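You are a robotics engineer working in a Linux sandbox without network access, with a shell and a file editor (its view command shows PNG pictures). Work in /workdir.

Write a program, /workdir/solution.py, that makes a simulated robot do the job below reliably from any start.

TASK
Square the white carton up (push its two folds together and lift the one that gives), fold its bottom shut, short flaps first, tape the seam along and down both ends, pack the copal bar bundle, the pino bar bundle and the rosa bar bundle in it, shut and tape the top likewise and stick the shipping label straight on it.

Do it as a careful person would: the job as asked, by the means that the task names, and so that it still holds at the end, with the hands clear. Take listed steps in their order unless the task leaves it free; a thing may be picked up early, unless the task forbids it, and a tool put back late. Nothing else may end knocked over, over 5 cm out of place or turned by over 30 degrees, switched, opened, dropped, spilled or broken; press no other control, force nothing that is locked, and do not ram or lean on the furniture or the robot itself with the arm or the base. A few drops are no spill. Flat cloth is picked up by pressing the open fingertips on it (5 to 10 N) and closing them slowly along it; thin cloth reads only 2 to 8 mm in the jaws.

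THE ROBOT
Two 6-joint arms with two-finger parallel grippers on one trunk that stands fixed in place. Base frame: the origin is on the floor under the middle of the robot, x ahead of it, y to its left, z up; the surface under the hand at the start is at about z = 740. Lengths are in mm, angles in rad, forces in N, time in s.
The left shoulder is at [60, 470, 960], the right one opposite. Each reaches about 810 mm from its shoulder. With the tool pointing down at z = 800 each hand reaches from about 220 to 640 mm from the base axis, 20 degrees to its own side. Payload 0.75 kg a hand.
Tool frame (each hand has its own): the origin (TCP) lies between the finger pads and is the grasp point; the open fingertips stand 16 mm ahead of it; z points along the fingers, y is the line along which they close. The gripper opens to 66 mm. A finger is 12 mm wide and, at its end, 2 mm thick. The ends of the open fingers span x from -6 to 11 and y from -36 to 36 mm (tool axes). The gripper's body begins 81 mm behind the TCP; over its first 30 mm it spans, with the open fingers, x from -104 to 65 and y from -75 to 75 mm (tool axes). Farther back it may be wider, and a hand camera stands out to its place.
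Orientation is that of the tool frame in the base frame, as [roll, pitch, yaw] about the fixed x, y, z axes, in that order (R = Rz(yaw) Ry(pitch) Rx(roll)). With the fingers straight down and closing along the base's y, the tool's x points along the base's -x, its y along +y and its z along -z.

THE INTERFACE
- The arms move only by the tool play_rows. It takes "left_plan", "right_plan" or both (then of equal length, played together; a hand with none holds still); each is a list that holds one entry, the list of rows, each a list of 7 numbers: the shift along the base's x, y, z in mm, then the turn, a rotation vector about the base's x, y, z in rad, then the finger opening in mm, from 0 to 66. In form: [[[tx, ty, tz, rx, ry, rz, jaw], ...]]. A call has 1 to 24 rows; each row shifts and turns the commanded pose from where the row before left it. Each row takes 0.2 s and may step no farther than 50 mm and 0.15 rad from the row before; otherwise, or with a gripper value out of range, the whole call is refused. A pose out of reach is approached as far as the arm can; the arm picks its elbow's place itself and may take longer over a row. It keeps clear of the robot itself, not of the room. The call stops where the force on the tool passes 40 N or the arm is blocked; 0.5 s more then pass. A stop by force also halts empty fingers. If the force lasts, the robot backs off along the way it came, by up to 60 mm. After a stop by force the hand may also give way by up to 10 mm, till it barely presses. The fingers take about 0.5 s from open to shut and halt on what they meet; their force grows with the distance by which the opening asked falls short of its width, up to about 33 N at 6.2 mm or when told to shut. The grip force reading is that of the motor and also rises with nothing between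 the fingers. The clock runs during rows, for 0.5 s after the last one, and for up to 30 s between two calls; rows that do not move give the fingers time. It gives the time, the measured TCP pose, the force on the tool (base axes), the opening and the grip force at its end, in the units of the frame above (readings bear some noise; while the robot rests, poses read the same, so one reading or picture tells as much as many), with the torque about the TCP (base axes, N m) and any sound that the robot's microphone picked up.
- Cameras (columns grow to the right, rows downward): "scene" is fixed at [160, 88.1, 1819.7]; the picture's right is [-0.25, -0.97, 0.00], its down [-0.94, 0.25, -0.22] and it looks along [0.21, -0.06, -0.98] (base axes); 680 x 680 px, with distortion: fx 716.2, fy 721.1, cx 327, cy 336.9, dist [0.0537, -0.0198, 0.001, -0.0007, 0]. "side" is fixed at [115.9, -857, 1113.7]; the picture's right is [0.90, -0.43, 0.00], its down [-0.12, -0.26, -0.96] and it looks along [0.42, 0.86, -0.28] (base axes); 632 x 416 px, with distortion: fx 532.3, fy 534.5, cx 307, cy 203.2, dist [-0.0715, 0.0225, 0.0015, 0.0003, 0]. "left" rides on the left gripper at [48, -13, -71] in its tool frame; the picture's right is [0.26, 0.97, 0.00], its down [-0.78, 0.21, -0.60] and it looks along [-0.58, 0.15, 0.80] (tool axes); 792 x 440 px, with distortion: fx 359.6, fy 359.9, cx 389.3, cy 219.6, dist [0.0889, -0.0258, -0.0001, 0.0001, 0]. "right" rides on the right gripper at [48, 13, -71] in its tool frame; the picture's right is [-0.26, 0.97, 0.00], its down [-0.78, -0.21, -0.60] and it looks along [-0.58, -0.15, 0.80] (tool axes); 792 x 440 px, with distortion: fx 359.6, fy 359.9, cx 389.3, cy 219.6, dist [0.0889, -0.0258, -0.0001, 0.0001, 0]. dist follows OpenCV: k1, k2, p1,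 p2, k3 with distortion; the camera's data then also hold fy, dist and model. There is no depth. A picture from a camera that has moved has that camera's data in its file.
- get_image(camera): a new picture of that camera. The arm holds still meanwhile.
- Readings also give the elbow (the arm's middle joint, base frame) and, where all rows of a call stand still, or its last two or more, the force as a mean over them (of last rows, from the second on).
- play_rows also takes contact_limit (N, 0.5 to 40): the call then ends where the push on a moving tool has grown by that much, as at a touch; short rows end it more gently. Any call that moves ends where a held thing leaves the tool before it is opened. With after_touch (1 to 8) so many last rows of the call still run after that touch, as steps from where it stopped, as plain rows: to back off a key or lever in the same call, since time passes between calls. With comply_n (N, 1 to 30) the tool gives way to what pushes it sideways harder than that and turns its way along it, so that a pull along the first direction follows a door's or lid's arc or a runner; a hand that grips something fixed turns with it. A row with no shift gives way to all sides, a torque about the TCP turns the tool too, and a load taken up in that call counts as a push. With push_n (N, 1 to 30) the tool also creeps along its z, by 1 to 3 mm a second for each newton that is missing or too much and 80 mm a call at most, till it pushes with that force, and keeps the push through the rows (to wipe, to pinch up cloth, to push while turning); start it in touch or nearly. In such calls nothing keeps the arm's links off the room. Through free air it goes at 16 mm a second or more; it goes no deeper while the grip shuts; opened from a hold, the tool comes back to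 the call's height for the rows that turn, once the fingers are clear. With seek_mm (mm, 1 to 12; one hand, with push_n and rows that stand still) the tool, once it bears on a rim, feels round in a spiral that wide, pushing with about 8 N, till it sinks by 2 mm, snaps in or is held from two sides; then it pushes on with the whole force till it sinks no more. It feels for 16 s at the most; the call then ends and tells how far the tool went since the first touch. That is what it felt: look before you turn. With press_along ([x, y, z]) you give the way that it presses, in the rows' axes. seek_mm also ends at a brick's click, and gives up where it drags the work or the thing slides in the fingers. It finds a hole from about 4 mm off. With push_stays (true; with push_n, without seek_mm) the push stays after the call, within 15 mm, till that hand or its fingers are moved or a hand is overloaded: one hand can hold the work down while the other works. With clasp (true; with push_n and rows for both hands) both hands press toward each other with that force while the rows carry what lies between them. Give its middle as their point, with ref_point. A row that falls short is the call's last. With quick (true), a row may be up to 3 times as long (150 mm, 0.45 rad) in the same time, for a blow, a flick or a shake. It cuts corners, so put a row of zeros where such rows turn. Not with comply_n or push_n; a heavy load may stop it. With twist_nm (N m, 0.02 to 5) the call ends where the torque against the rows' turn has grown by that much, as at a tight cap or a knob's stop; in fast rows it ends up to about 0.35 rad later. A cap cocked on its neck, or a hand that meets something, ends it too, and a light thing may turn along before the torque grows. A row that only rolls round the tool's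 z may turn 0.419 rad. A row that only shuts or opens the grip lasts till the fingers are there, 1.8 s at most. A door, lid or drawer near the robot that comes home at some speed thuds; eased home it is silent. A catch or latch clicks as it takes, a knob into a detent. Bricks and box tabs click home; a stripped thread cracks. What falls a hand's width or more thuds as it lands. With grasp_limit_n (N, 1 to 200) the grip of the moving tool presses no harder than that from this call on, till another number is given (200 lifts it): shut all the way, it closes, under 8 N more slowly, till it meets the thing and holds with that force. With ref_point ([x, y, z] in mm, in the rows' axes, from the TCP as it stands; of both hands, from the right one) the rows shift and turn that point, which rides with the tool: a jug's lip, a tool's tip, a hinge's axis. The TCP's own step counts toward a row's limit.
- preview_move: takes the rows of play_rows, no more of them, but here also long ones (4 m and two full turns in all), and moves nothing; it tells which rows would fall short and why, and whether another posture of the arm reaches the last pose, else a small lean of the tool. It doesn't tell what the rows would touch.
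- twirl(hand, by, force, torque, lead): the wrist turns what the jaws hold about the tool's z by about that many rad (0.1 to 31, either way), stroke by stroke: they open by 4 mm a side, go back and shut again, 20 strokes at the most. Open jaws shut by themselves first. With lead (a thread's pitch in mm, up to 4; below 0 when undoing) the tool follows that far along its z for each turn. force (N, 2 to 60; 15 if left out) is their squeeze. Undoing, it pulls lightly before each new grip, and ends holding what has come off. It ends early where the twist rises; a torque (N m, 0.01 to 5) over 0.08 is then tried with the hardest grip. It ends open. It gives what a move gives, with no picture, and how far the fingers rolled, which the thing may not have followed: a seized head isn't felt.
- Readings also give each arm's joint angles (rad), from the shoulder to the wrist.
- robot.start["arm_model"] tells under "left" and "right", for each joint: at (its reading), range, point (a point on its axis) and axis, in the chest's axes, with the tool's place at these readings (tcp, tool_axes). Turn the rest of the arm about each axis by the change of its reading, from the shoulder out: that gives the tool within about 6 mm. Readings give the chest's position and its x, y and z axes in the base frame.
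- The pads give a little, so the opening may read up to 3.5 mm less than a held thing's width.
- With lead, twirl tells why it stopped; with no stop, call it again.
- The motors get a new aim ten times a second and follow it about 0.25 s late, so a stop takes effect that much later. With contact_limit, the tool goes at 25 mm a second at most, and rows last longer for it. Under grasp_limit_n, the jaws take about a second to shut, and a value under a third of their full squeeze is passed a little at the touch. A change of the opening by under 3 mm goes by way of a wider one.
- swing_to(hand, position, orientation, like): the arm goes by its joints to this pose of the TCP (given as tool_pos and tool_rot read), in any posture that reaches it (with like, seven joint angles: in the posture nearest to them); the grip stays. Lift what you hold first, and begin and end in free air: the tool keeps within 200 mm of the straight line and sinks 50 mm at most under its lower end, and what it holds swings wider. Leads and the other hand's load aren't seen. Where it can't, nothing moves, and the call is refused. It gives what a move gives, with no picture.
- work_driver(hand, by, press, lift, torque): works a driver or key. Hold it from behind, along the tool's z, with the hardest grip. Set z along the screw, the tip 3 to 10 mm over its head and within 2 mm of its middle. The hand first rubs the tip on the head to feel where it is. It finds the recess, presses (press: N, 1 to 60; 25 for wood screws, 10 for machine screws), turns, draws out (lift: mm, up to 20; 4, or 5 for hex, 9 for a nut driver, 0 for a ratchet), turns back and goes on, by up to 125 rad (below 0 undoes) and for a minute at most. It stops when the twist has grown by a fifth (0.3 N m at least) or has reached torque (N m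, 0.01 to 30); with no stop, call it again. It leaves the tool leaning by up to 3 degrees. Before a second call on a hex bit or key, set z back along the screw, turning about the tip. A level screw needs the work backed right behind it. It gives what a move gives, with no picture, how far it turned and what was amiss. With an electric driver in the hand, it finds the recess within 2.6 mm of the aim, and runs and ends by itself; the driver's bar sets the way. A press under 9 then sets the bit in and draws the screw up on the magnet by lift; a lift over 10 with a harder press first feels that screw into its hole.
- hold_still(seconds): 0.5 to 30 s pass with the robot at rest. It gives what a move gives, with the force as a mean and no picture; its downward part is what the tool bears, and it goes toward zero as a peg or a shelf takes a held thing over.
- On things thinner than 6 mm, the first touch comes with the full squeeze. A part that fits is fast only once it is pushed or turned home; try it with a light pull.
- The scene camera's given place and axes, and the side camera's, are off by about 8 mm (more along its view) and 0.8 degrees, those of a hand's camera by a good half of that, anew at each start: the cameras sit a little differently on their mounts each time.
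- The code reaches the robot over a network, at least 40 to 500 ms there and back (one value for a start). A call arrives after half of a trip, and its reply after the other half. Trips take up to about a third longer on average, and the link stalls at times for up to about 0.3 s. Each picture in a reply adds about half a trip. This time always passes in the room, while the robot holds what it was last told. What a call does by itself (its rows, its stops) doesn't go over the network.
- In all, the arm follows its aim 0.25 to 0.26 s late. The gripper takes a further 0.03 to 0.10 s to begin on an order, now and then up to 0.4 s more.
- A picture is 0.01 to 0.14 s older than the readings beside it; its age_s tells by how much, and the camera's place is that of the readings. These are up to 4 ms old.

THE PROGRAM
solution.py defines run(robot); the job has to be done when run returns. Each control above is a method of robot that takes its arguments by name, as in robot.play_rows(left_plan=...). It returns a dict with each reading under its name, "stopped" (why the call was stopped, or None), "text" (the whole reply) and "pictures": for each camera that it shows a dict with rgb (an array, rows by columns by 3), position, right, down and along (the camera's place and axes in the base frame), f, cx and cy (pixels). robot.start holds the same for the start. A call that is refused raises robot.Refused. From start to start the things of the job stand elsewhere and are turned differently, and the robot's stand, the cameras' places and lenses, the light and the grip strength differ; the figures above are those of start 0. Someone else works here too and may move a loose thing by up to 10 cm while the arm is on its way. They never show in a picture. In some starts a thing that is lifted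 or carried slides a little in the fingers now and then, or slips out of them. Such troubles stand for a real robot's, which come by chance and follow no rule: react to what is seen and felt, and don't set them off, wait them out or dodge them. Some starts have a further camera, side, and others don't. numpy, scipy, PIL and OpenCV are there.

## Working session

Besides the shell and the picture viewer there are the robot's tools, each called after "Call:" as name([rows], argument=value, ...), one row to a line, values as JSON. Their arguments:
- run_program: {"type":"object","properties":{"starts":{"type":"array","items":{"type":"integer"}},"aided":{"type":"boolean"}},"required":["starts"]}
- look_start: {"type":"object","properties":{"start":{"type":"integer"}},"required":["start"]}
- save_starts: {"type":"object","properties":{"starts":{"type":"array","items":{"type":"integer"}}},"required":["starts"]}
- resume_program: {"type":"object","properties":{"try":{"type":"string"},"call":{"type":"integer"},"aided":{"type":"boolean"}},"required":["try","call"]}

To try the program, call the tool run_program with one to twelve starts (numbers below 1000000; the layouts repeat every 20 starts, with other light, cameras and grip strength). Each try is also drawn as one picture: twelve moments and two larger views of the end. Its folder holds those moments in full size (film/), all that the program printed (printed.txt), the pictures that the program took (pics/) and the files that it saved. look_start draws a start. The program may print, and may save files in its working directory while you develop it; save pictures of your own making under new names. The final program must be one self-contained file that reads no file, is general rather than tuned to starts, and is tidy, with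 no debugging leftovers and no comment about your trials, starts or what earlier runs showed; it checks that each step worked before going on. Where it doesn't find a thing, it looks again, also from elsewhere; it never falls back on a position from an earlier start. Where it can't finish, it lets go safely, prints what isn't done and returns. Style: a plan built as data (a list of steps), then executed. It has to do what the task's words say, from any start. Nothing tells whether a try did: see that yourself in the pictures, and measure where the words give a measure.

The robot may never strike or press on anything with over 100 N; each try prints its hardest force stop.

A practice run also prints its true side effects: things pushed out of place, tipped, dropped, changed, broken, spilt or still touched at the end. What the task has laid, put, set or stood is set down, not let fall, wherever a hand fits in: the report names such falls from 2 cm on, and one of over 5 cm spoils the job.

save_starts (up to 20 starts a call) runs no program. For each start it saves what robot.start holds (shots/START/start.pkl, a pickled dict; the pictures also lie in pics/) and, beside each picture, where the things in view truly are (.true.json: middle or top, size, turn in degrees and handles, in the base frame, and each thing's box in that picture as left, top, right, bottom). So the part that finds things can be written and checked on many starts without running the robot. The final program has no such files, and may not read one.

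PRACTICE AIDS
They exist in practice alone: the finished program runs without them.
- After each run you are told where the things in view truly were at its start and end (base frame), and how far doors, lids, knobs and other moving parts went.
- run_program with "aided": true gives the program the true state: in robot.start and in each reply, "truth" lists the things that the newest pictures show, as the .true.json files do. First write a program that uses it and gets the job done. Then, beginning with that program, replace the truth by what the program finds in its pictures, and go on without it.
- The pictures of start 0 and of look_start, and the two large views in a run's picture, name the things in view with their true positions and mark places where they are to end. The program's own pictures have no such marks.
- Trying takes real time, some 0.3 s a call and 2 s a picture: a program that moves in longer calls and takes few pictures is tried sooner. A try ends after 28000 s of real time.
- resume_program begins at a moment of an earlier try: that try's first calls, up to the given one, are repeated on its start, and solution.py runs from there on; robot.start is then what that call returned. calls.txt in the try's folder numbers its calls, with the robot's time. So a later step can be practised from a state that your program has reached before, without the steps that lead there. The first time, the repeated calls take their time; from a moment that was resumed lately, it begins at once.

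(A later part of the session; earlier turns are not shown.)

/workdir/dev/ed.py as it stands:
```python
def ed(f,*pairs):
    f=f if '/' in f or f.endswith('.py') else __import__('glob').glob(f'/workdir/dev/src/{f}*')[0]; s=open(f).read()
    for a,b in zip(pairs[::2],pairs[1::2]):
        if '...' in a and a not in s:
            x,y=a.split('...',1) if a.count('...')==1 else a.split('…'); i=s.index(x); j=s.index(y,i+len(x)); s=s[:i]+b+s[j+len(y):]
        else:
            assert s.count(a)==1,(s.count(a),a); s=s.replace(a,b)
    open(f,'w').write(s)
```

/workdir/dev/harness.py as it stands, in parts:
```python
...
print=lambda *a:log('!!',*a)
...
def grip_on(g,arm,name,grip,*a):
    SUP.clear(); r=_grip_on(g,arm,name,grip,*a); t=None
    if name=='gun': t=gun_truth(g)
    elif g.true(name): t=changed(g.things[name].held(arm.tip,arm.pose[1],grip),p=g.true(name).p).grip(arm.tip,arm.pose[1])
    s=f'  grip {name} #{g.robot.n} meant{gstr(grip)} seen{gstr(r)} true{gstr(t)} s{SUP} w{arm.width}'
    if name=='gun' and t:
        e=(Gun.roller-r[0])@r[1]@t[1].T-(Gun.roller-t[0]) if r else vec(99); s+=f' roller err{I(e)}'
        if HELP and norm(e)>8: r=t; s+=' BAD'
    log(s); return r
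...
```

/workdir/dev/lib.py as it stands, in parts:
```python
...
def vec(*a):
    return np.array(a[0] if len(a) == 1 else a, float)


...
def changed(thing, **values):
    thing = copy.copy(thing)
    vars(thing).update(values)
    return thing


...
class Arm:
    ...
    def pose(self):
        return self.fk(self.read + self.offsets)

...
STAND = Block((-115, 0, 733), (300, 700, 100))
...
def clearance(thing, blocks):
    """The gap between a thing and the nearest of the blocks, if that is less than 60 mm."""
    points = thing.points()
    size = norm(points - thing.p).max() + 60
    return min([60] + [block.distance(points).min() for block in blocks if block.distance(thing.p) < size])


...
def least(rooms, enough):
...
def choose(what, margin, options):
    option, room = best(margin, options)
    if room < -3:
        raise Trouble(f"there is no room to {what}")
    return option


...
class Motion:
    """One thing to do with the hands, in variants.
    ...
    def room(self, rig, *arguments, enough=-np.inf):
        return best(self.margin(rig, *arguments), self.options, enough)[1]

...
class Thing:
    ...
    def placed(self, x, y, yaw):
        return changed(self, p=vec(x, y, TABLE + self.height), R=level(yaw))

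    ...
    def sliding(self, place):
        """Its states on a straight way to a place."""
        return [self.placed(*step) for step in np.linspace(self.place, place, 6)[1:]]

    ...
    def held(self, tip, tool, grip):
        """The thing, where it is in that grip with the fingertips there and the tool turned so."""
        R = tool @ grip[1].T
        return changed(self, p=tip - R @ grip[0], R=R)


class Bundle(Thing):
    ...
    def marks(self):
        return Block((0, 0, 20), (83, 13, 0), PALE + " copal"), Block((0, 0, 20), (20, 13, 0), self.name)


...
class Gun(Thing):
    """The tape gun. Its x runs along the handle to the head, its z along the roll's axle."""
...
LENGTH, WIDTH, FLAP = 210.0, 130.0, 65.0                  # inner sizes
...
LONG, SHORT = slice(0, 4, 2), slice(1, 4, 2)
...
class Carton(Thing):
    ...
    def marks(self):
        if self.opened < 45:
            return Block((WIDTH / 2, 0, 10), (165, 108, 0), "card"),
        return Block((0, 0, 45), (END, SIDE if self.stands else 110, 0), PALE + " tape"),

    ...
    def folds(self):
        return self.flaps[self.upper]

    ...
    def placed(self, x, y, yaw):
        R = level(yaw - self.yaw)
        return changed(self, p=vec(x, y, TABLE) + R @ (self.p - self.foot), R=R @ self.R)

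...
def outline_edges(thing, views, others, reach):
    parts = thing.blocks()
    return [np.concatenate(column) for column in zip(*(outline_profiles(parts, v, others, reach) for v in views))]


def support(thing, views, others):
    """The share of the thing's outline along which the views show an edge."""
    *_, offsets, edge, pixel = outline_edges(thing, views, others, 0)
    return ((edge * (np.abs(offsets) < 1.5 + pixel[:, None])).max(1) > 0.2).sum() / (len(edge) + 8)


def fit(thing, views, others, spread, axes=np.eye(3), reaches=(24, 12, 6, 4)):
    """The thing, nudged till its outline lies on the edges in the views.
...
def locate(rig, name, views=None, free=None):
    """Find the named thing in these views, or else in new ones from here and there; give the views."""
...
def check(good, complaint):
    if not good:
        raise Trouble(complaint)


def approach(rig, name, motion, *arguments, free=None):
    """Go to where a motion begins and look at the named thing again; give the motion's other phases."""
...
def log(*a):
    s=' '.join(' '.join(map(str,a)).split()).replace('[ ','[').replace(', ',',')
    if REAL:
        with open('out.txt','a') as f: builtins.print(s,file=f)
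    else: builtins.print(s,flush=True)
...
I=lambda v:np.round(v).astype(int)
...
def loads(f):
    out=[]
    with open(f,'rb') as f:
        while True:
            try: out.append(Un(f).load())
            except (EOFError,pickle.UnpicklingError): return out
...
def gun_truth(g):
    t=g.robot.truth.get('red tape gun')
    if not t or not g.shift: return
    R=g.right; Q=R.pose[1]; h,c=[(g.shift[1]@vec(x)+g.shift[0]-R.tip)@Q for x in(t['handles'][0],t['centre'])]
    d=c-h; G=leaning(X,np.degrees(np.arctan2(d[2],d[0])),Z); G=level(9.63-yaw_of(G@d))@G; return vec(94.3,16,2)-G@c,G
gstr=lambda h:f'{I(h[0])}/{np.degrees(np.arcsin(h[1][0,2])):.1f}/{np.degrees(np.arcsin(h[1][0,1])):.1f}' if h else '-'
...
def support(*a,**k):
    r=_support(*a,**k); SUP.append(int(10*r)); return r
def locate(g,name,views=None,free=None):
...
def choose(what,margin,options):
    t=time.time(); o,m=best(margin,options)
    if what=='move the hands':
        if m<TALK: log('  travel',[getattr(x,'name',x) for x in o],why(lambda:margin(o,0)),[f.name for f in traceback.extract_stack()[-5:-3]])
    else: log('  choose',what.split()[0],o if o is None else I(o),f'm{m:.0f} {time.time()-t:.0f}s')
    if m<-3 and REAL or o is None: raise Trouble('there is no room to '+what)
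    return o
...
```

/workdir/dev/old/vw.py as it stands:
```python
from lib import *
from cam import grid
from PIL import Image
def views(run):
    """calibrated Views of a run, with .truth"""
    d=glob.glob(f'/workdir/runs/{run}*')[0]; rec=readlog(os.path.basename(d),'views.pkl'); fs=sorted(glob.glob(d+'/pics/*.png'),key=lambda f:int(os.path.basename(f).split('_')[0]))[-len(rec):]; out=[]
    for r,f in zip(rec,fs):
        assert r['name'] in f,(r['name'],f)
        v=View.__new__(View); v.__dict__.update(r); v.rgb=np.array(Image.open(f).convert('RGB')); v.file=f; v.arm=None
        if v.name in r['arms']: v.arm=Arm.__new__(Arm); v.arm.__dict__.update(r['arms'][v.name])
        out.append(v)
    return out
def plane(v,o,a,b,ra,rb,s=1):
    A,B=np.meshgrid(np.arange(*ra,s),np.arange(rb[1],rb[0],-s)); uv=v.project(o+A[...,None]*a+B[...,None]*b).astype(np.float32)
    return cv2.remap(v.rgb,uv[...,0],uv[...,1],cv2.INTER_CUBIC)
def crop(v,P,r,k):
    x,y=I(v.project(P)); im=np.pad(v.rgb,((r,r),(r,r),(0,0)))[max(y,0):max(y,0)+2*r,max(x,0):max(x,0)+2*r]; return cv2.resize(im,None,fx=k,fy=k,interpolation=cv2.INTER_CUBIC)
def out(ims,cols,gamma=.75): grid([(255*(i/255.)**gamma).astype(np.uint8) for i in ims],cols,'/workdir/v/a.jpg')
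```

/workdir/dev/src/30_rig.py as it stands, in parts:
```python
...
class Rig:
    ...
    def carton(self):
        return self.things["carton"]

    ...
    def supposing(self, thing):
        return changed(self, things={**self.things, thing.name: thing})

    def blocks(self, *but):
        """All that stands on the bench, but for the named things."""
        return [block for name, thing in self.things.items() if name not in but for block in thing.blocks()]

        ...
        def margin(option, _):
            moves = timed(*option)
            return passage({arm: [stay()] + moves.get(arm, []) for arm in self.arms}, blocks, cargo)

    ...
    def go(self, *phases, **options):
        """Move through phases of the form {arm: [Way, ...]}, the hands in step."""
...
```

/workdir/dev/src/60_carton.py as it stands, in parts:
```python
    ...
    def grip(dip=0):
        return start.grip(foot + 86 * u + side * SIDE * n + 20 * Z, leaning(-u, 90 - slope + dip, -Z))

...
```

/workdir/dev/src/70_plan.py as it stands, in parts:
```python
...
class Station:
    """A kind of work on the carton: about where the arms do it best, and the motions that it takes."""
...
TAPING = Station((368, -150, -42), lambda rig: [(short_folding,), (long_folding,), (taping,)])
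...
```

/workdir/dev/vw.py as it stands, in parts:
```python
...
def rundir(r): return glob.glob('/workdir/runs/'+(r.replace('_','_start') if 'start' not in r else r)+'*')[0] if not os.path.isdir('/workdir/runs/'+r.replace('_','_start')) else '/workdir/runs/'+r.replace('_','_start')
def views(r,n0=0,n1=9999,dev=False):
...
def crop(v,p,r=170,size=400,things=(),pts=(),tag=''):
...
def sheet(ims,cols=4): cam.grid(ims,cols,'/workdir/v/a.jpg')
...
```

```bash
cd /workdir/dev; cat src/10_arm.py; sed -n 1,100p src/20_cam.py
```

```text
# ---------------------------------------------------------------- arms

UPPER_ARM = vec(59.55, 0, 300)
FOREARM = 300.0
HAND = 199.8
TIP = 16.0
REACH = 598.0
JOINT_MIN = vec(-3.0, -1.7, 0.06, -3.0, 0.12, -3.02)
JOINT_MAX = vec(3.0, 1.19, 3.05, 3.0, 2.16, 3.02)
FRICTION = vec(3, 5, 5, 6, 4.5, 7) / 1000             # rad by which a joint stops short
LOAD_FRICTION = vec(0, 2.3, 1.2, 0, 0, 0) / 1000      # and more, per N m that it carries
COMPLIANCE = vec(5, 3.9, 1.7, 11, 4.5, 15) / 1000     # rad by which a joint yields per N m


class Arm:
    """Kinematics of one arm, with the joint offsets found by calibration."""

    def __init__(self, name, side):
        self.name = name
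        self.side = side
        self.shoulder = vec(60, 470 * side, 960)
        self.offsets = np.zeros(6)   # true joint angles minus their readings
        self.read = None             # joint readings
        self.aim = None              # pose that the robot is being told
        self.goal = None             # true pose that the hand is meant to have
        self.lead = np.zeros(6)      # way in which each joint last moved
        self.jaw = 66.0
        self.push = np.zeros(3)      # force that the fingertips are meant to exert
        self.carried = 0.0, Z        # weight in the hand and its place in the tool frame

    def chain(self, q):
        """A point and the direction of each joint axis, and the tool pose."""
        s = -self.side
        upper = about_z(s * q[0]) @ about_y(q[1])
        elbow = self.shoulder + upper @ UPPER_ARM
        fore = upper @ about_y(q[2]) @ about_z(s * q[3])
        wrist = elbow + FOREARM * fore[:, 2]
        R = fore @ about_y(q[4]) @ about_z(s * q[5])
        points = vec(self.shoulder, self.shoulder, elbow, wrist, wrist, wrist)
        axes = vec(s * Z, upper[:, 1], upper[:, 1], s * fore[:, 2], fore[:, 1], s * R[:, 2])
        return points, axes, (wrist + HAND * R[:, 2], R)

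    def fk(self, q):
        return self.chain(q)[2]

    def ik(self, p, R):
        """The joint angles for a pose, or for each of a stack of poses."""
        s = -self.side
        w = p - HAND * R[..., 2] - self.shoulder
        upper, d = norm(UPPER_ARM), np.clip(norm(w), 50, 605)
        pan, dip = np.arctan2(w[..., 1], w[..., 0]), np.arctan2(norm(w[..., :2]), w[..., 2])
        lift = dip - np.arccos((upper**2 + d**2 - FOREARM**2) / (2 * upper * d))
        lift -= np.arctan2(UPPER_ARM[0], UPPER_ARM[2])
        fore = dip + np.arccos((FOREARM**2 + d**2 - upper**2) / (2 * FOREARM * d))
        M = (about_y(-fore) @ about_z(-pan) @ R).T
        return vec(s * pan, lift, fore - lift, s * np.arctan2(M[2, 1], M[2, 0]),
                   np.arccos(np.clip(M[2, 2], -1, 1)), s * np.arctan2(M[1, 2], -M[0, 2])).T

    def slack(self, p, R):
        """How far a pose lies inside the arm's range, roughly in mm."""
        q = self.ik(p, R) - self.offsets
        stretch = norm(p - HAND * R[..., 2] - self.shoulder)
        return np.minimum(REACH - stretch, 300 * np.minimum(q - JOINT_MIN, JOINT_MAX - q).min(-1))

    def load(self, q, push):
        """Torque on each joint from the weights and from a push of the fingertips."""
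        points, axes, (p, R) = self.chain(q)
        shoulder, elbow, wrist = points[1:4]
        forces = ((2, -7.8 * Z, 0.3 * shoulder + 0.7 * elbow), (3, -7.4 * Z, 0.35 * elbow + 0.65 * wrist),
                  (6, -7.3 * Z, wrist + R @ vec(-10, 0, 95)), (6, -push, p + TIP * R[:, 2]),
                  (6, -self.carried[0] * Z, p + R @ self.carried[1]))
        return sum((np.cross(at - points, force) * axes).sum(1) * (np.arange(6) < joints)
                   for joints, force, at in forces) / 1000

    @property
    def pose(self):
        return self.fk(self.read + self.offsets)

    @property
    def tip(self):
        p, R = self.pose
        return p + TIP * R[:, 2]

    def toward(self, point):
        """The level direction from the shoulder to a point."""
        return heading(yaw_of(point - self.shoulder))

    def aim_for(self, p, R, push):
        """Take on a new goal; give the aim that makes up for the joints' friction and give."""
        q = self.ik(p, R)
        self.lead = np.clip(self.lead + (q - self.ik(*self.goal)) / 0.0015, -1, 1)
        self.goal, self.push = (p, R), push
        load = self.load(q, push)
        friction = FRICTION + LOAD_FRICTION * np.abs(load)
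        return self.fk(q - self.offsets + friction * self.lead - COMPLIANCE * load)


# ---------------------------------------------------------------- cameras

PAINTS = {   # red, green over red and blue over red, where white card is (1, 1, 1)
    "card": (0.8, 1, 1), "bench": (0.52, 0.81, 0.65), "wrap": (0.68, 0.915, 0.85),
    "copal": (0.78, 1.08, 1.13), "pino": (0.8, 0.95, 1.035), "rosa": (0.83, 0.9, 0.945),
    "slate": (0.3, 1.07, 1.17), "black": (0.2, 1, 1.02), "red": (0.6, 0.4, 0.36),
    "tape": (0.55, 0.65, 0.33), "green": (0.5, 1.35, 1.15), "blue": (0.55, 1.2, 1.55),
    "floor": (0.24, 0.89, 0.74)}


class View:
    """A picture, the place from which it was taken and how the arms then stood."""

    def __init__(self, name, picture, arms, origin):
        self.name = name
        self.arm = next((arm for arm in arms if arm.name == name), None)
        self.postures = {arm: (arm.read, arm.width) for arm in arms}
        self.rgb = np.ascontiguousarray(picture["rgb"], np.uint8)
        self.K = vec([picture["f"], 0, picture["cx"]],
                     [0, picture.get("fy", picture["f"]), picture["cy"]], [0, 0, 1])
        self.dist = vec(picture.get("dist", [0] * 5))
        self.p = origin + picture["position"]
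        self.R = frame(picture["along"], picture["right"])
        self.mount = self.p, self.R
        if self.arm:
            self.read = self.arm.read
            p, R = self.arm.fk(self.read)
            self.mount = R.T @ (self.p - p), R.T @ self.R

    def correct(self, error):
        """Apply the camera's mounting error and its arm's joint offsets."""
        self.p, self.R = self.mount[0] + error[:3], spin(error[3:]) @ self.mount[1]
        if self.arm:
            p, R = self.arm.fk(self.read + self.arm.offsets)
            self.p, self.R = p + R @ self.p, R @ self.R
        return self

    def bearings(self, pixels):
        n = cv2.undistortPoints(vec(pixels).reshape(-1, 1, 2), self.K, self.dist)[:, 0]
        return unit(np.c_[n, np.ones(len(n))])

    def project(self, points):
        c = (points - self.p) @ self.R
        depth = np.maximum(c[..., 2], 1e-3)
        x, y = c[..., 0] / depth, c[..., 1] / depth
        k1, k2, p1, p2, k3 = self.dist
        r2 = np.minimum(x * x + y * y, 2.5)
        s = 1 + r2 * (k1 + r2 * (k2 + r2 * k3)) + 2 * np.clip(p1 * y + p2 * x, -0.1, 0.1)
        return np.stack([x * s + p2 * r2, y * s + p1 * r2], -1) * self.K.diagonal()[:2] + self.K[:2, 2]

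    def develop(self, white):
        """Name the colour of each pixel."""
        self.image = cv2.GaussianBlur(np.minimum(self.rgb / white, 255 / white.max()), (0, 0), 0.8) + 0.01
        shade = np.dstack([0.13 * np.log(self.image[..., 0]), self.image[..., 1:] / self.image[..., :1]])
        self.paints = np.argmin([norm(shade - (0.13 * np.log(r), g, b)) for r, g, b in PAINTS.values()], 0)
        return self

    def arm_depth(self):
        """How far off an arm is in the way, for each square of 8 pixels."""
        rows, columns = np.mgrid[4:self.rgb.shape[0] + 4:8, 4:self.rgb.shape[1] + 4:8]
        rays = self.bearings(np.dstack([columns, rows])) @ self.R.T
        body = np.concatenate([whole_arm(arm, *posture) for arm, posture in self.postures.items()])
        offset, radius = body[:, :3] - self.p, body[:, 3] + 0.012 * norm(body[:, :3] - self.p)
        along = rays @ offset.T
        hit = (along > 0) & (norm(offset) > radius + 8) & (norm(offset) ** 2 - along**2 < radius**2)
        return np.where(hit, along, np.inf).min(1).reshape(rows.shape)

    def pixels(self, points):
        return np.clip(self.project(points), 0, vec(self.rgb.shape[1::-1]) - 1).T[::-1]

    def colours(self, points):
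        pixels = self.pixels(points)
        return vec([ndimage.map_coordinates(self.image[..., k], pixels, order=1) for k in range(3)]).T

    def painted(self, points, paints):
        """Whether the picture shows each point in one of the named colours."""
        row, column = np.rint(self.pixels(points)).astype(int)
        return np.isin(list(PAINTS), paints.split())[self.paints[row, column]].T

    def shows(self, points, screens=()):
        """Whether each point is in the picture, with neither the robot nor a screen before it."""
        row, column = self.pixels(points).astype(int)
        height, width, _ = self.rgb.shape
        depth, rays = norm(points - self.p), unit(points - self.p)
        seen = ((row > 3) & (row < height - 4) & (column > 3) & (column < width - 4)).T
        seen &= (rays @ self.R[:, 2] > 0.5) & (self.arm_depth[row // 8, column // 8].T > depth)
        for block in (STAND, *screens):
            seen[seen] = block.depth(self.p, rays[seen]) > depth[seen]
        return seen


def features(view):
    grey = cv2.cvtColor(view.rgb, cv2.COLOR_RGB2GRAY)
    grey = cv2.resize(grey, None, fx=2, fy=2, interpolation=cv2.INTER_CUBIC)
    keys, looks = cv2.SIFT_create(1500, contrastThreshold=0.015).detectAndCompute(grey, None)
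    if len(keys) < 20:
        return None
    pixels = vec([k.pt for k in keys]) / 2 - 0.375
    return view.bearings(pixels), np.sqrt(looks / looks.sum(1, keepdims=True))
```

```bash
cd /workdir/dev; export OMP_NUM_THREADS=1; grep -h EXC /workdir/runs/064*43*/out.txt; cat vw.py; cat mk.py
```

```text
EXC ValueError('einstein sum subscripts string contains too many subscripts for operand 0') ['tape_seam:hold = grip_on(rig,right,"gun",gun.hold,(8,3,8,0,5,1),rig.ar',"grip_on:if HELP and norm(e)>8: r=t; s+=' BAD'",'norm:return np.sqrt(np.einsum("...i,...i",v,v))','einsum:return c_einsum(*operands,**kwargs)']
#!/usr/bin/env python3
# vw.py RUN_start n0 n1 [size] [thing] [o=overlay believed|t=true] [r=radius]  -> v/a.jpg ; crops about the thing
import os; os.environ['OMP_NUM_THREADS']='1'
import lib; from lib import *
from PIL import Image; import sys, cam
def rundir(r): return glob.glob('/workdir/runs/'+(r.replace('_','_start') if 'start' not in r else r)+'*')[0] if not os.path.isdir('/workdir/runs/'+r.replace('_','_start')) else '/workdir/runs/'+r.replace('_','_start')
def views(r,n0=0,n1=9999,dev=False):
    d=rundir(r); rec=loads(d+'/views.pkl'); fs=[f for f in sorted(glob.glob(d+'/pics/*.png'),key=lambda f:int(os.path.basename(f).split('_')[0]))][-len(rec):]
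    g=loads(d+'/marks.pkl')[-1]['rig']; out=[]
    for x,f in zip(rec,fs):
        v=x['view']
        if n0<=v.n<=n1:
            assert v.name in f,(v.name,f)
            v.rgb=np.array(Image.open(f).convert('RGB')); v.truth,v.things,v.shift,v.file=x['truth'],x['things'],x['shift'],f
            v.true=lambda name,v=v:true_thing(v.truth,name,v.shift)
            x['view']=None
            yield v.develop(g.whites[v.name]) if dev else v
def crop(v,p,r=170,size=400,things=(),pts=(),tag=''):
    c=v.project(vec(p)); k=size/(2*r*v.K[0,0]/norm(p-v.p)); M=vec([k,0,size/2-k*c[0]],[0,k,size/2-k*c[1]])
    im=cv2.warpAffine(v.rgb,M,(size,size),flags=cv2.INTER_CUBIC); f=lambda P:np.rint(v.project(P)@M[:,:2].T+M[:,2]).astype(int)
    for th,col in zip(things,((0,255,0),(255,0,255))):
        for b in th.blocks():
            o=vec(b.outline((v.p-b.p)@b.R))
            for q in f(b.p+o[:,:3]@b.R.T) if len(o) else (): cv2.circle(im,tuple(map(int,q)),0,col,-1)
    for P,col in pts: cv2.circle(im,tuple(map(int,f(vec(P)))),2,col,-1)
    cv2.putText(im,f'{tag} {v.n} {v.name}',(4,14),0,0.45,(255,255,0),1); return im
def sheet(ims,cols=4): cam.grid(ims,cols,'/workdir/v/a.jpg')
if __name__=='__main__':
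    a=sys.argv[1:]; opt=dict(x.split('=') for x in a if '=' in x); a=[x for x in a if '=' not in x]; ims=[]; name=opt.get('n','carton')
    for r,n0,n1 in zip(a[::3],a[1::3],a[2::3]):
        for v in views(r,int(n0),int(n1)):
            if v.name in opt.get('c',v.name):
                t=v.true(name) or v.things[name]
                ims.append(crop(v,t.p+Z*float(opt.get('z',30)),float(opt.get('r',170)),int(opt.get('s',380)),[dict(t=t,b=v.things[name])[k] for k in opt.get('o','')],tag=r))
    sheet(ims,int(opt.get('cols',4)))
#!/usr/bin/env python3
# mk.py [final] [help] [tries=N] [stop=I] [RUN_start:stepindex ...] [extra.py] -> solution.py and dev/lib.py
import sys,glob,py_compile,os,time,re
os.chdir('/workdir/dev'); a=sys.argv[1:]; R=[]; tail=''
src=''.join(open(f).read() for f in sorted(glob.glob('src/*.py')))
for x in a:
    if ':' in x:
        r,i=x.split(':'); r=r.replace('_','_start') if 'start' not in r else r; d=(glob.glob(f'/workdir/runs/{r}')or glob.glob(f'/workdir/runs/{r}*'))[0]; n=int(i[1:]) if i[0]=='#' else int(re.search(rf'^={i} \S+ #(\d+)',open(d+'/out.txt').read(),re.M)[1]); assert re.search(rf'^=\d+ \S+ #{n} ',open(d+'/out.txt').read(),re.M),'no such mark'; R.append((os.path.basename(d),n)); print('resume',*R[-1])
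    if x.startswith('tries='): tail+=f'TRIES={x[6:]}\n'
    if x.startswith('stop='): tail+=f'del PLAN[{x[5:]}:]\n'
    if x.startswith('split='): tail+='SPLIT[%s]=%s\n'%tuple(x[6:].split(','))
    if x.endswith('.py'): tail+=open(x).read()
lib=src+f'RESUME={R!r}; HELP={"help" in a}\n'+open('harness.py').read()
open('lib.py','w').write(lib); py_compile.compile('lib.py',doraise=True)
if a: open('../solution.py','w').write(src if 'final' in a else lib+tail)
print(time.strftime('%d %H:%M'))
```

```bash
cd /workdir/dev; export OMP_NUM_THREADS=1; sed -i 's/if r else vec(99);/if r else vec(99,0,0);/' harness.py; ./mk.py; tail -12 /workdir/runs/064*43*/out.txt | cut -c1-200; python3 -c "
from vw import *
V=list(views('064_43'))[-5:]
print([(v.n,v.name) for v in V])
"
```

```text
23 04:33
see carton #194 [374 -154 -39] k-87 z109 o87 f[-9 3 9 -5] s[5,1] moved[-5 -3 0] err[-6 -2 -5 0 -1 -8 2 9 -4]
see carton #204 [379 -150 -43] k-90 z112 o88 f[-3 -1 0 -1] s[6,2] moved[11 0 -1] err[0 1 -2 0 0 -2 0 -1 -1]
=9 fold_short_flaps #204 357s [380 -152 -43] k-90 z114 o88 f[-1 -1 0 -1]
see carton #217 [380 -149 -43] k-90 z113 o88 f[-1 80 -1 89] s[6,1] moved[1 2 0] err[0 1 -1 0 0 0 -1 0 -2]
=10 fold_long_flaps #217 396s [380 -150 -43] k-90 z114 o89 f[-1 81 -1 91]
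see carton #228 [380 -147 -50] k-89 z113 o94 f[90 90 90 90] s[6,6] moved[0 2 -7] err[-2 3 0 1 2 0 0 -1 -1]
=11 take_gun #228 424s [382 -150 -51] k-90 z114 o92 f[90 90 90 91]
see gun #234 [321 -578 10] s[6,6] moved[-1 1 -1] err[-1 2 2 0]
=12 tape_seam #239 452s [381 -150 -51] k-90 z114 o92 f[90 90 90 91]
EXC ValueError('einstein sum subscripts string contains too many subscripts for operand 0') ['tape_seam:hold = grip_on(rig,right,"gun",gun.hold,(8,3,8,0,5,1),rig.ar',"grip_on:if HELP and norm(e)>8: r=
END [381 -150 -51] k-90 z114 o92 f[90 90 90 91] low [-2 0 6 0] copal[-254 360 0]/51/0 pino[-346 155 0]/-40/0 rosa[-334 240 0]/-24/0 label[-144 242 75]/88/0
END #247 464s real 635 cpu 44
!! [(234,'right'),(244,'scene'),(245,'side'),(246,'left'),(247,'right')]
```

```bash
cd /workdir/dev; export OMP_NUM_THREADS=1; cat > t1.py <<'E'
from vw import *
V=list(views('064_43',244,247,True))
L=loads(rundir('064_43')+'/log.pkl')[-1]
g=loads(rundir('064_43')+'/marks.pkl')[-1]['rig']; g.left,g.right=g.arms=L['arms']; g.things=V[0].things
class S: truth=V[-1].truth
g.robot=S
t=gun_truth(g); a=g.right; gun=g.things['gun']
log(gstr(t),gstr(gun.hold),a.width)
b=gun.held(a.tip,a.pose[1],gun.hold); T=gun.held(a.tip,a.pose[1],t)
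oth=g.blocks('gun')
f=fit(b,V,oth,(8,3,8,0,5,1),b.R); log(gstr(f.grip(a.tip,a.pose[1])),support(f,V,oth),support(T,V,oth),[(v.name,round(support(f,[v],oth),2),len(outline_edges(f,[v],oth,0)[0])) for v in V])
sheet([crop(v,T.p+T.R@vec(130,0,0),150,480,[f,T]) for v in V],2)
E
python3 t1.py
```

```text
[47 -2 -20]/48.6/-1.0 [46 0 -17]/49.0/0.0 21.7
[46 0 -22]/48.6/-0.5 0.4 0.36554621848739494 [('scene',np.float64(0.55),54),('side',np.float64(0.19),95),('left',np.float64(0.51),53),('right',np.float64(0.27),25)]
```

View /workdir/v/a.jpg

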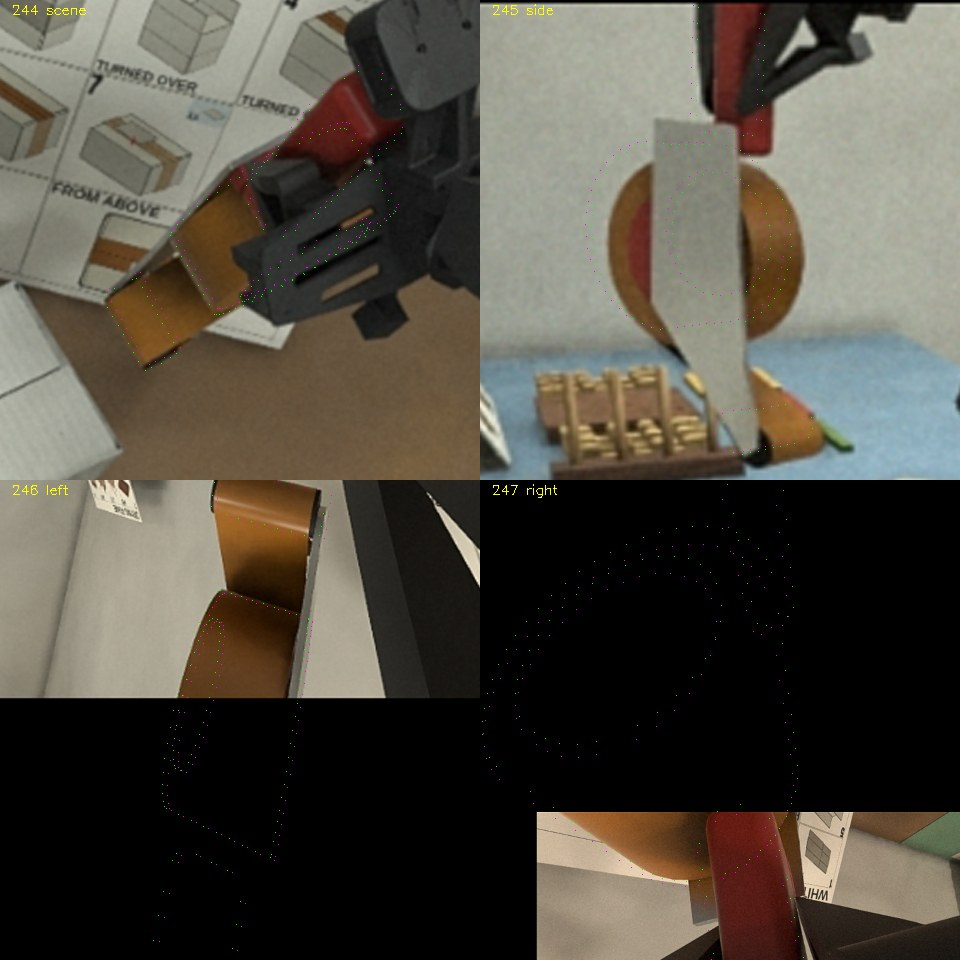

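```bash
cd /workdir/dev; grep -h "grip gun" /workdir/runs/06[0-4]*/out.txt | cut -c1-200; cat > t1.py <<'E'
from vw import *
import re
for d in sorted(glob.glob('/workdir/runs/06[0-4]*')):
  for n in re.findall(r'grip gun #(\d+)',open(d+'/out.txt').read()):
    n=int(n); r=os.path.basename(d)
    V=list(views(r,n-3,n,True))
    L=[x for x in loads(d+'/log.pkl') if x['n']<=n][-1]
    g=loads(d+'/marks.pkl')[-1]['rig']; g.left,g.right=g.arms=L['arms']; g.things=V[0].things
    class S: truth=V[-1].truth
    g.robot=S
    t=gun_truth(g); a=g.right; gun=changed(g.things['gun'],hold=Gun.hold)
    b=gun.held(a.tip,a.pose[1],gun.hold); oth=g.blocks('gun'); o=[]
    for names in 'scene side left right','scene left right','left right':
        W=[v for v in V if v.name in names]
        f=fit(b,W,oth,(8,3,8,0,5,1),b.R); h=f.grip(a.tip,a.pose[1]); e=(Gun.roller-h[0])@h[1]@t[1].T-(Gun.roller-t[0])
        o.append(f'{I(e)} {support(f,W,oth):.2f} |')
    h=gun.hold
    log(r,n,*o,'nominal',I((Gun.roller-h[0])@h[1]@t[1].T-(Gun.roller-t[0])))
E
OMP_NUM_THREADS=1 python3 t1.py
```

```text
grip gun #173 meant[40 0 -24]/51.0 seen[46 0 -23]/50.6 true[46 -5 -16]/49.4 s[5] w21.7 roller err[1 -5 2]
grip gun #228 meant[46 0 -23]/50.6 seen[48 0 -24]/49.4 true[49 -5 -18]/48.8 s[5] w21.7 roller err[1 -5 4]
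grip gun #187 meant[40 0 -24]/51.0 seen[46 0 -13]/50.6 true[49 1 -17]/49.5 s[6] w21.8 roller err[3 1 -8] BAD
grip gun #244 meant[49 1 -17]/49.5 seen[44 1 -12]/50.5 true[46 1 -14]/51.3 s[6] w21.8 roller err[2 0 1]
grip gun #166 meant[40 0 -24]/51.0 seen[47 0 -21]/49.1 true[48 -1 -17]/48.1 s[6] w21.6 roller err[1 -1 1]
grip gun #222 meant[47 0 -21]/49.1 seen[47 0 -21]/49.3 true[48 0 -17]/48.4 s[5] w21.6 roller err[1 0 1]
grip gun #239 meant[46 0 -17]/49.0/0.0 seen[46 -1 -19]/49.4/-0.1 true[46 -3 -17]/49.3/-0.6 s[6] w21.8 roller err[0 -4 1]
grip gun #474 meant[46 -1 -19]/49.4/-0.1 seen[42 -1 -21]/50.2/-0.4 true[42 -3 -18]/50.1/-0.7 s[6] w21.8 roller err[0 -3 3]
grip gun #174 meant[46 0 -17]/49.0/0.0 seen[47 -1 -14]/52.4/-0.2 true[49 1 -15]/53.7/-0.6 s[5] w21.8 roller err[1 0 3]
grip gun #234 meant[47 -1 -14]/52.4/-0.2 seen[46 -1 -11]/51.6/-0.4 true[49 0 -15]/54.0/-0.4 s[5] w21.8 roller err[2 1 4]
grip gun #196 meant[46 0 -17]/49.0/0.0 seen[45 -2 -20]/50.7/-0.0 true[45 -4 -14]/49.6/-0.8 s[6] w21.7 roller err[0 -5 2]
grip gun #196 meant[46 0 -17]/49.0/0.0 seen[48 3 -20]/48.3/0.1 true[48 1 -20]/48.5/-0.5 s[6] w21.8 roller err[0 -4 1]
grip gun #450 meant[48 3 -20]/48.3/0.1 seen[46 3 -20]/48.1/-0.2 true[47 2 -19]/48.1/-1.3 s[6] w21.8 roller err[0 -5 1]
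060_start44 173 [0 -5 4] 0.61 | [1 -5 4] 0.57 | [1 -5 4] 0.58 | nominal [0 -7 2]
060_start44 228 [-1 -6 6] 0.62 | [-1 -6 6] 0.54 | [0 -7 6] 0.59 | nominal [1 -9 -2]
060_start45 187 [1 -4 0] 0.66 | [1 -2 1] 0.47 | [2 0 1] 0.46 | nominal [2 -1 2]
060_start45 244 [1 -4 2] 0.66 | [1 -2 2] 0.52 | [1 0 2] 0.48 | nominal [-1 -1 11]
060_start46 166 [1 -1 3] 0.67 | [1 -1 2] 0.53 | [2 -4 -1] 0.50 | nominal [2 -3 -3]
060_start46 222 [1 0 2] 0.61 | [2 0 1] 0.49 | [2 -3 1] 0.55 | nominal [1 -1 -2]Traceback (most recent call last):
  File "/workdir/dev/t1.py", line 4, in <module>
    for n in re.findall(r'grip gun #(\d+)',open(d+'/out.txt').read()):
                                           ~~~~^^^^^^^^^^^^^^
FileNotFoundError: [Errno 2] No such file or directory: '/workdir/runs/062_start46/out.txt'
```

```bash
cd /workdir/dev; export OMP_NUM_THREADS=1; cat > t1.py <<'E'
from ed import ed
ed('45','support(thing, views, others) > 0.4 else','support(thing, views, others) > 0.3 else')
ed('70','TAPING = Station((368, -150, -42)','TAPING = Station((355, -150, -40)',
'''    def margin(self, rig, place, enough):
...self.usual + self.offsets)
''','''    def margin(self, rig, mover, place, enough):
        def rooms():
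            yield there.carton.foot[0] - rig.bench_front - 40
            yield clearance(there.carton, rig.blocks("carton") + [STAND]) - 5
            for motion, *arguments in self.motions(there):
                yield motion.room(there, *arguments, enough=enough)
            if mover:
                yield mover.room(rig, place, enough=enough - 5) + 5

        there = rig.supposing(rig.carton.placed(*place))
        return least(rooms(), enough)

    def best_place(self, rig, mover=None):
        return choose("work on the carton", functools.partial(self.margin, rig, mover), self.usual + self.offsets)
''',
'''        room = station.margin(rig, carton.place, -4)
...        locate(rig, "carton")
''','''        room = station.margin(rig, None, carton.place, -4)
        square = not carton.stands or abs(carton.opened - 90) < (5, 6, 7)[attempt]
        if square and room > (4, 1, -3)[attempt] or carton.opened > 12 and not carton.stands:
            return
        mover = dragging if not carton.stands else carrying if np.abs(carton.folds[SHORT]).max() < 35 else clasping
        place = station.best_place(rig, mover)
        if square and room > -3 and station.margin(rig, None, place, -4) < room + 3:
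            return
        check(attempt < 2, "the carton does not stay where it is put")
        rig.go(*approach(rig, "carton", mover, place))
        locate(rig, "carton")
''','[(squaring,), (upending, TAPING.usual)]','[(squaring,), (tucking,), (upending, TAPING.usual)]')
ed('60','''@Motion("drag the flat carton", (25, 38, 47), (25, 10, 38), (0, 45, -45, 85, -85), (190, 130))
def dragging(rig, place, arms, left_tilt, right_tilt, across, along):
    def at(arm, carton, up=0, **way):
        foot, u, n = carton.axes
        spot = u * WIDTH / 2 if len(arms) == 1 else u * (-90 if arm is rig.left else along) + n * across
''','''@Motion("drag the flat carton", (25, 38, 47), (25, 10, 38), (0, 45, -45, 85, -85), (190, 130, None))
def dragging(rig, place, left_tilt, right_tilt, across, along):
    def at(arm, carton, up=0, **way):
        foot, u, n = carton.axes
        spot = u * (-90 if arm is rig.left else along) + n * across if along else u * WIDTH / 2
''','''    start, path = rig.carton, rig.carton.sliding(place)
    yield {arm: [at(arm, start, 90''','''    start, path, arms = rig.carton, rig.carton.sliding(place), rig.arms if along else [rig.right]
    yield {arm: [at(arm, start, 90''')
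E
python3 t1.py; ./mk.py; time python3 dry.py
```

```text
23 04:34
*20 sim726 cpu6 4:lay [480 245 0] m10 0s | 5:work [369 -100 -88] m13 1s | 7:plan tuck a flap in (52,20,40,-1) m-3 l.b[442 7 809][3,30] | 8:work [355 -150 -40] m13 0s | 9:work [355 -150 -40] m13 0s | 16:work [350 -110 -68] m11 0s | 17:work [365 -64 -50] m9 2s | 24:work [355 -150 -40] m12 0s
*21 sim673 cpu12 4:lay [480 260 25] m16 0s | 5:work [387 -100 -88] m17 0s | 7:plan tuck a flap in (52,20,40,-1) m-3 l.b[460 7 809][3,30] | 8:work [355 -150 -46] m15 0s | 9:work [355 -150 -46] m15 0s | 16:work [350 -110 -62] m11 0s | 17:work [365 -64 -50] m9 2s | 24:work [355 -168 -52] m10 5s
*23 sim746 cpu12 3:lay [500 275 0] m14 0s | 4:lay [480 350 0] m14 0s | 5:work [387 -136 -88] m10 1s | 7:plan tuck a flap in (45,20,40,-1) m-4 l.b[460 -29 809][3,30] | 8:work [355 -150 -40] m11 0s | 9:work [355 -150 -40] m11 0s | 16:work [350 -110 -62] m11 0s | 17:work [365 -82 -62] m9 1s | 24:work [355 -168 -52] m10 5s
*24 sim684 cpu12 3:lay [400 260 25] m11 0s | 4:lay [300 365 25] m14 0s | 7:plan tuck a flap in (45,20,40,-1) m-4 l.b[459 11 809][3,30] | 8:work [355 -150 -46] m15 0s | 9:work [355 -150 -46] m15 0s | 16:work [350 -110 -62] m11 0s | 17:work [365 -82 -62] m9 1s | 24:work [355 -168 -52] m10 5s
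*22 sim686 cpu30 4:lay [300 335 0] m6 22s | 5:work [387 -160 -88] m12 2s | 7:plan tuck a flap in (45,20,40,-1) m-4 l.b[460 -53 809][3,30] | 8:work [355 -150 -40] m13 0s | 9:work [355 -150 -40] m13 0s | 16:work [350 -110 -62] m11 0s | 17:work [347 -82 -68] m9 1s | 24:work [355 -150 -46] m14 0s
*25 sim743 cpu12 3:lay [600 170 25] m19 0s | 4:lay [400 275 0] m12 0s | 5:work [387 -100 -88] m17 0s | 7:plan tuck a flap in (52,20,40,-1) m-3 l.b[460 7 809][3,30] | 8:work [355 -150 -40] m13 0s | 9:work [355 -150 -40] m13 0s | 16:work [350 -110 -62] m11 0s | 17:work [329 -100 -62] m6 7s | 24:work [355 -150 -40] m12 0s
*26 sim718 cpu12 4:lay [300 305 0] m20 0s | 5:work [387 -100 -94] m13 0s | 7:plan tuck a flap in (52,20,40,-1) m-3 l.b[471 -1 809][3,30] | 8:work [355 -150 -40] m13 0s | 9:work [355 -150 -40] m13 0s | 16:work [350 -74 -62] m11 1s | 17:work [365 -82 -62] m9 1s | 24:work [355 -168 -52] m10 5s
*28 sim736 cpu6 3:lay [500 185 25] m13 0s | 4:lay [300 215 -90] m12 0s | 5:work [387 -100 -88] m17 0s | 7:plan tuck a flap in (52,20,40,-1) m-3 l.b[460 7 809][3,30] | 8:work [355 -150 -40] m13 0s | 9:work [355 -150 -40] m13 0s | 16:work [350 -110 -62] m11 0s | 17:work [365 -82 -62] m9 1s | 24:work [355 -150 -40] m12 0s
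*27 sim733 cpu11 3:lay [340 275 0] m15 0s | 4:lay [540 230 0] m11 0s | 7:plan tuck a flap in (52,20,40,-1) m-3 l.b[496 -116 809][3,30] | 8:work [355 -150 -40] m13 0s | 9:work [355 -150 -40] m13 0s | 16:work [350 -110 -62] m11 0s | 17:work [347 -82 -68] m9 1s | 24:work [355 -168 -52] m10 5s
*29 sim740 cpu7 3:lay [420 215 -25] m15 0s | 4:lay [620 155 0] m17 0s | 5:work [387 -100 -82] m12 1s | 7:plan tuck a flap in (52,20,40,-1) m-3 l.b[448 14 809][3,30] | 8:work [355 -150 -40] m12 0s | 9:work [355 -150 -40] m12 0s | 16:work [350 -110 -62] m11 0s | 17:work [347 -82 -68] m9 1s | 24:work [355 -150 -46] m13 0s
*31 sim751 cpu10 2:lay [340 215 25] m11 0s | 3:lay [320 275 25] m11 0s | 5:work [351 -118 -88] m10 4s | 7:plan tuck a flap in (52,20,40,-1) m-3 l.b[424 -11 809][3,30] | 8:work [355 -150 -40] m13 0s | 9:work [355 -150 -40] m13 0s | 16:work [350 -110 -62] m11 0s | 17:work [365 -82 -62] m9 1s | 24:work [355 -150 -40] m12 0s
*32 sim778 cpu24 2:lay [380 200 -25] m42 0s | 3:lay [580 140 0] m12 0s | 4:lay [440 245 -25] m13 0s | 5:work [351 -160 -88] m10 10s | 7:plan tuck a flap in (52,20,40,-1) m-3 l.b[424 -53 809][3,30] | 8:work [355 -150 -40] m13 0s | 9:work [355 -150 -40] m13 0s | 16:work [350 -110 -62] m11 0s | 17:work [365 -82 -62] m9 1s | 24:work [355 -150 -40] m12 0s | 31:work [368 -135 -55] m-14 7s | 32:plan stick the label on (-45,65,1) m-1 l.t[273 -81 788][14,7]
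*30 sim733 cpu40 4:lay [320 365 0] m22 0s | 5:work [387 -118 -88] m12 0s | 7:plan tuck a flap in (52,20,40,-1) m-3 l.b[460 -11 809][3,30] | 8:work [337 -150 -46] m10 5s | 9:work [337 -150 -46] m10 5s | 16:work [350 -110 -62] m11 0s | 17:work [347 -64 -68] m9 1s | 24:work [337 -186 -52] m7 23s
*34 sim762 cpu7 2:lay [440 200 -50] m21 0s | 3:lay [300 200 -50] m17 0s | 4:lay [500 230 -50] m13 0s | 5:work [369 -100 -88] m11 1s | 7:plan tuck a flap in (52,20,40,-1) m-3 l.b[442 7 809][3,30] | 8:work [355 -150 -40] m12 0s | 9:work [355 -150 -40] m12 0s | 16:work [350 -110 -62] m11 0s | 17:work [365 -82 -62] m9 2s | 24:work [355 -150 -46] m12 0s
*33 sim750 cpu13 3:lay [520 170 0] m13 0s | 4:lay [280 215 -90] m14 0s | 5:work [351 -118 -82] m14 7s | 7:plan tuck a flap in (52,20,40,-1) m-3 l.b[412 -4 809][3,30] | 8:work [355 -150 -40] m12 0s | 9:work [355 -150 -40] m12 0s | 16:work [350 -110 -62] m11 0s | 17:work [365 -64 -62] m9 2s | 24:work [355 -150 -40] m12 0s
*35 sim761 cpu6 3:lay [460 245 -90] m11 0s | 4:lay [320 350 25] m15 0s | 5:work [387 -100 -88] m16 0s | 7:plan tuck a flap in (52,20,40,-1) m-3 l.b[460 7 809][3,30] | 8:work [355 -150 -40] m13 0s | 9:work [355 -150 -40] m13 0s | 16:work [350 -110 -62] m11 0s | 17:work [365 -82 -62] m9 1s | 24:work [355 -150 -40] m12 0s
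*37 sim666 cpu9 4:lay [580 350 0] m11 0s | 7:plan tuck a flap in (52,20,40,-1) m-3 l.b[423 73 809][3,30] | 8:work [355 -150 -40] m12 0s | 9:work [355 -150 -40] m12 0s | 16:work [350 -110 -62] m11 0s | 17:work [347 -82 -62] m9 5s | 24:work [355 -150 -40] m12 0s
*38 sim751 cpu9 3:lay [500 290 25] m11 0s | 4:lay [340 380 0] m8 0s | 5:work [387 -100 -88] m17 0s | 7:plan tuck a flap in (52,20,40,-1) m-3 l.b[460 7 809][3,30] | 8:work [355 -150 -40] m13 0s | 9:work [355 -150 -40] m13 0s | 16:work [350 -110 -62] m11 0s | 17:work [365 -82 -62] m9 1s | 24:work [355 -150 -52] m10 3s
*36 sim751 cpu24 2:lay [360 215 0] m20 0s | 3:lay [360 290 0] m23 0s | 4:lay [580 200 0] m12 0s | 7:plan tuck a flap in (52,20,40,-1) m-3 l.b[484 -104 809][3,30] | 8:work [355 -150 -40] m13 0s | 9:work [355 -150 -40] m13 0s | 16:work [350 -110 -62] m11 0s | 17:work [347 -82 -50] m4 9s | 18:work [347 -82 -50] m4 9s | 20:plan move a bundle (10,-20,0,10) m4 l.t[278 0 864][8,18] | 24:work [355 -150 -46] m10 0s
*39 sim762 cpu13 3:lay [420 215 -90] m12 0s | 4:lay [300 365 0] m11 0s | 5:work [387 -136 -88] m12 1s | 7:plan tuck a flap in (45,20,40,-1) m-4 l.b[460 -29 809][3,30] | 8:work [355 -150 -46] m15 0s | 9:work [355 -150 -46] m15 0s | 16:work [350 -110 -62] m11 0s | 17:work [365 -82 -62] m9 1s | 24:work [355 -168 -52] m10 5s
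real	2m21.478s
user	4m30.864s
sys	0m0.192s
```

```bash
cd /workdir/dev; grep -B4 -A6 -h "left the tool\|not in the hand" /workdir/runs/06[0-4]*/out.txt | cut -c1-190 | head -70
```

```text
see copal #37 [412 68 0] s[8] moved[2 0 0] err[1 0 -1 0]
choose lay [480 260 25] m16 0s
see copal #42 [412 69 0] s[7,7] moved[-1 2 0] err[0 2 -1 0]
#45 play_rows | l [403 67 799] F[0 -2 0] w0 | r [321 -502 1050] F[0 0 -1] w66
!! Could not lay the copal bundle aside: a move was cut short (stopped in row 4 (left hand): the held thing left the tool; the commanded pose is now the measured one).
see carton #56 [395 -105 -115] s[9] moved[0 1 0] err[0 0 1 0]
=4 make_room #56 103s
see copal #59 [405 66 -2] s[8] moved[-7 -3 -2] err[2 1 -1 0]
choose lay [480 260 25] m16 0s
see copal #64 [404 68 -2] s[7,7] moved[-1 2 0] err[1 2 -1 0]
grip copal #72 meant[0 0 14]/10.0 seen[0 0 15]/9.7 true[2 2 14]/10.0 s[7] w33.1
--
see copal #37 [412 68 0] s[8] moved[2 0 0] err[1 1 -1 0]
choose lay [480 260 25] m15 0s
see copal #42 [411 69 0] s[7,7] moved[-1 1 0] err[0 1 -1 0]
#46 play_rows | l [462 185 860] F[-2 1 0] w0 | r [321 -502 1050] F[0 0 0] w66
!! Could not lay the copal bundle aside: a move was cut short (stopped in row 8 (left hand): the held thing left the tool; the commanded pose is now the measured one).
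see carton #57 [395 -105 -114] s[9] moved[0 1 0] err[0 0 1 0]
=4 make_room #57 102s
see copal #60 [403 66 -4] s[4,8] moved[2 -3 -4] err[1 0 -1 0]
choose lay [480 260 25] m15 0s
see copal #65 [402 67 -4] s[7,7] moved[-1 1 0] err[0 1 -1 0]
grip copal #73 meant[0 0 14]/10.0/-0.0 seen[1 0 14]/9.4/0.0 true[1 2 14]/10.0/0.0 s[7] w33.1
--
see copal #60 [279 34 -1] s[5,5] moved[1 0 0] err[-1 1 0 0]
choose lay [500 275 0] m14 0s
see copal #71 [279 35 -1] s[4,4,2,0,0] moved[0 1 0] err[-1 2 0 -1]
#74 play_rows | l [285 34 797] F[1 0 0] w0 | r [194 -152 1057] F[-1 -1 0] w66
!! Could not lay the copal bundle aside: a move was cut short (stopped in row 4 (left hand): the held thing left the tool; the commanded pose is now the measured one).
see carton #85 [263 -125 -86] s[8] moved[0 0 0] err[1 1 1 0]
=4 make_room #85 152s
see copal #88 [279 34 0] s[5,5] moved[0 0 2] err[-1 1 0 0]
choose lay [500 275 0] m14 0s
see copal #99 [280 35 0] s[4,4,0,0,2] moved[0 1 0] err[0 2 -1 0]
grip copal #107 meant[0 0 14]/10.0/0.0 seen[-2 0 20]/13.7/-0.0 true[0 2 15]/10.0/-0.0 s[5] w33.2
```

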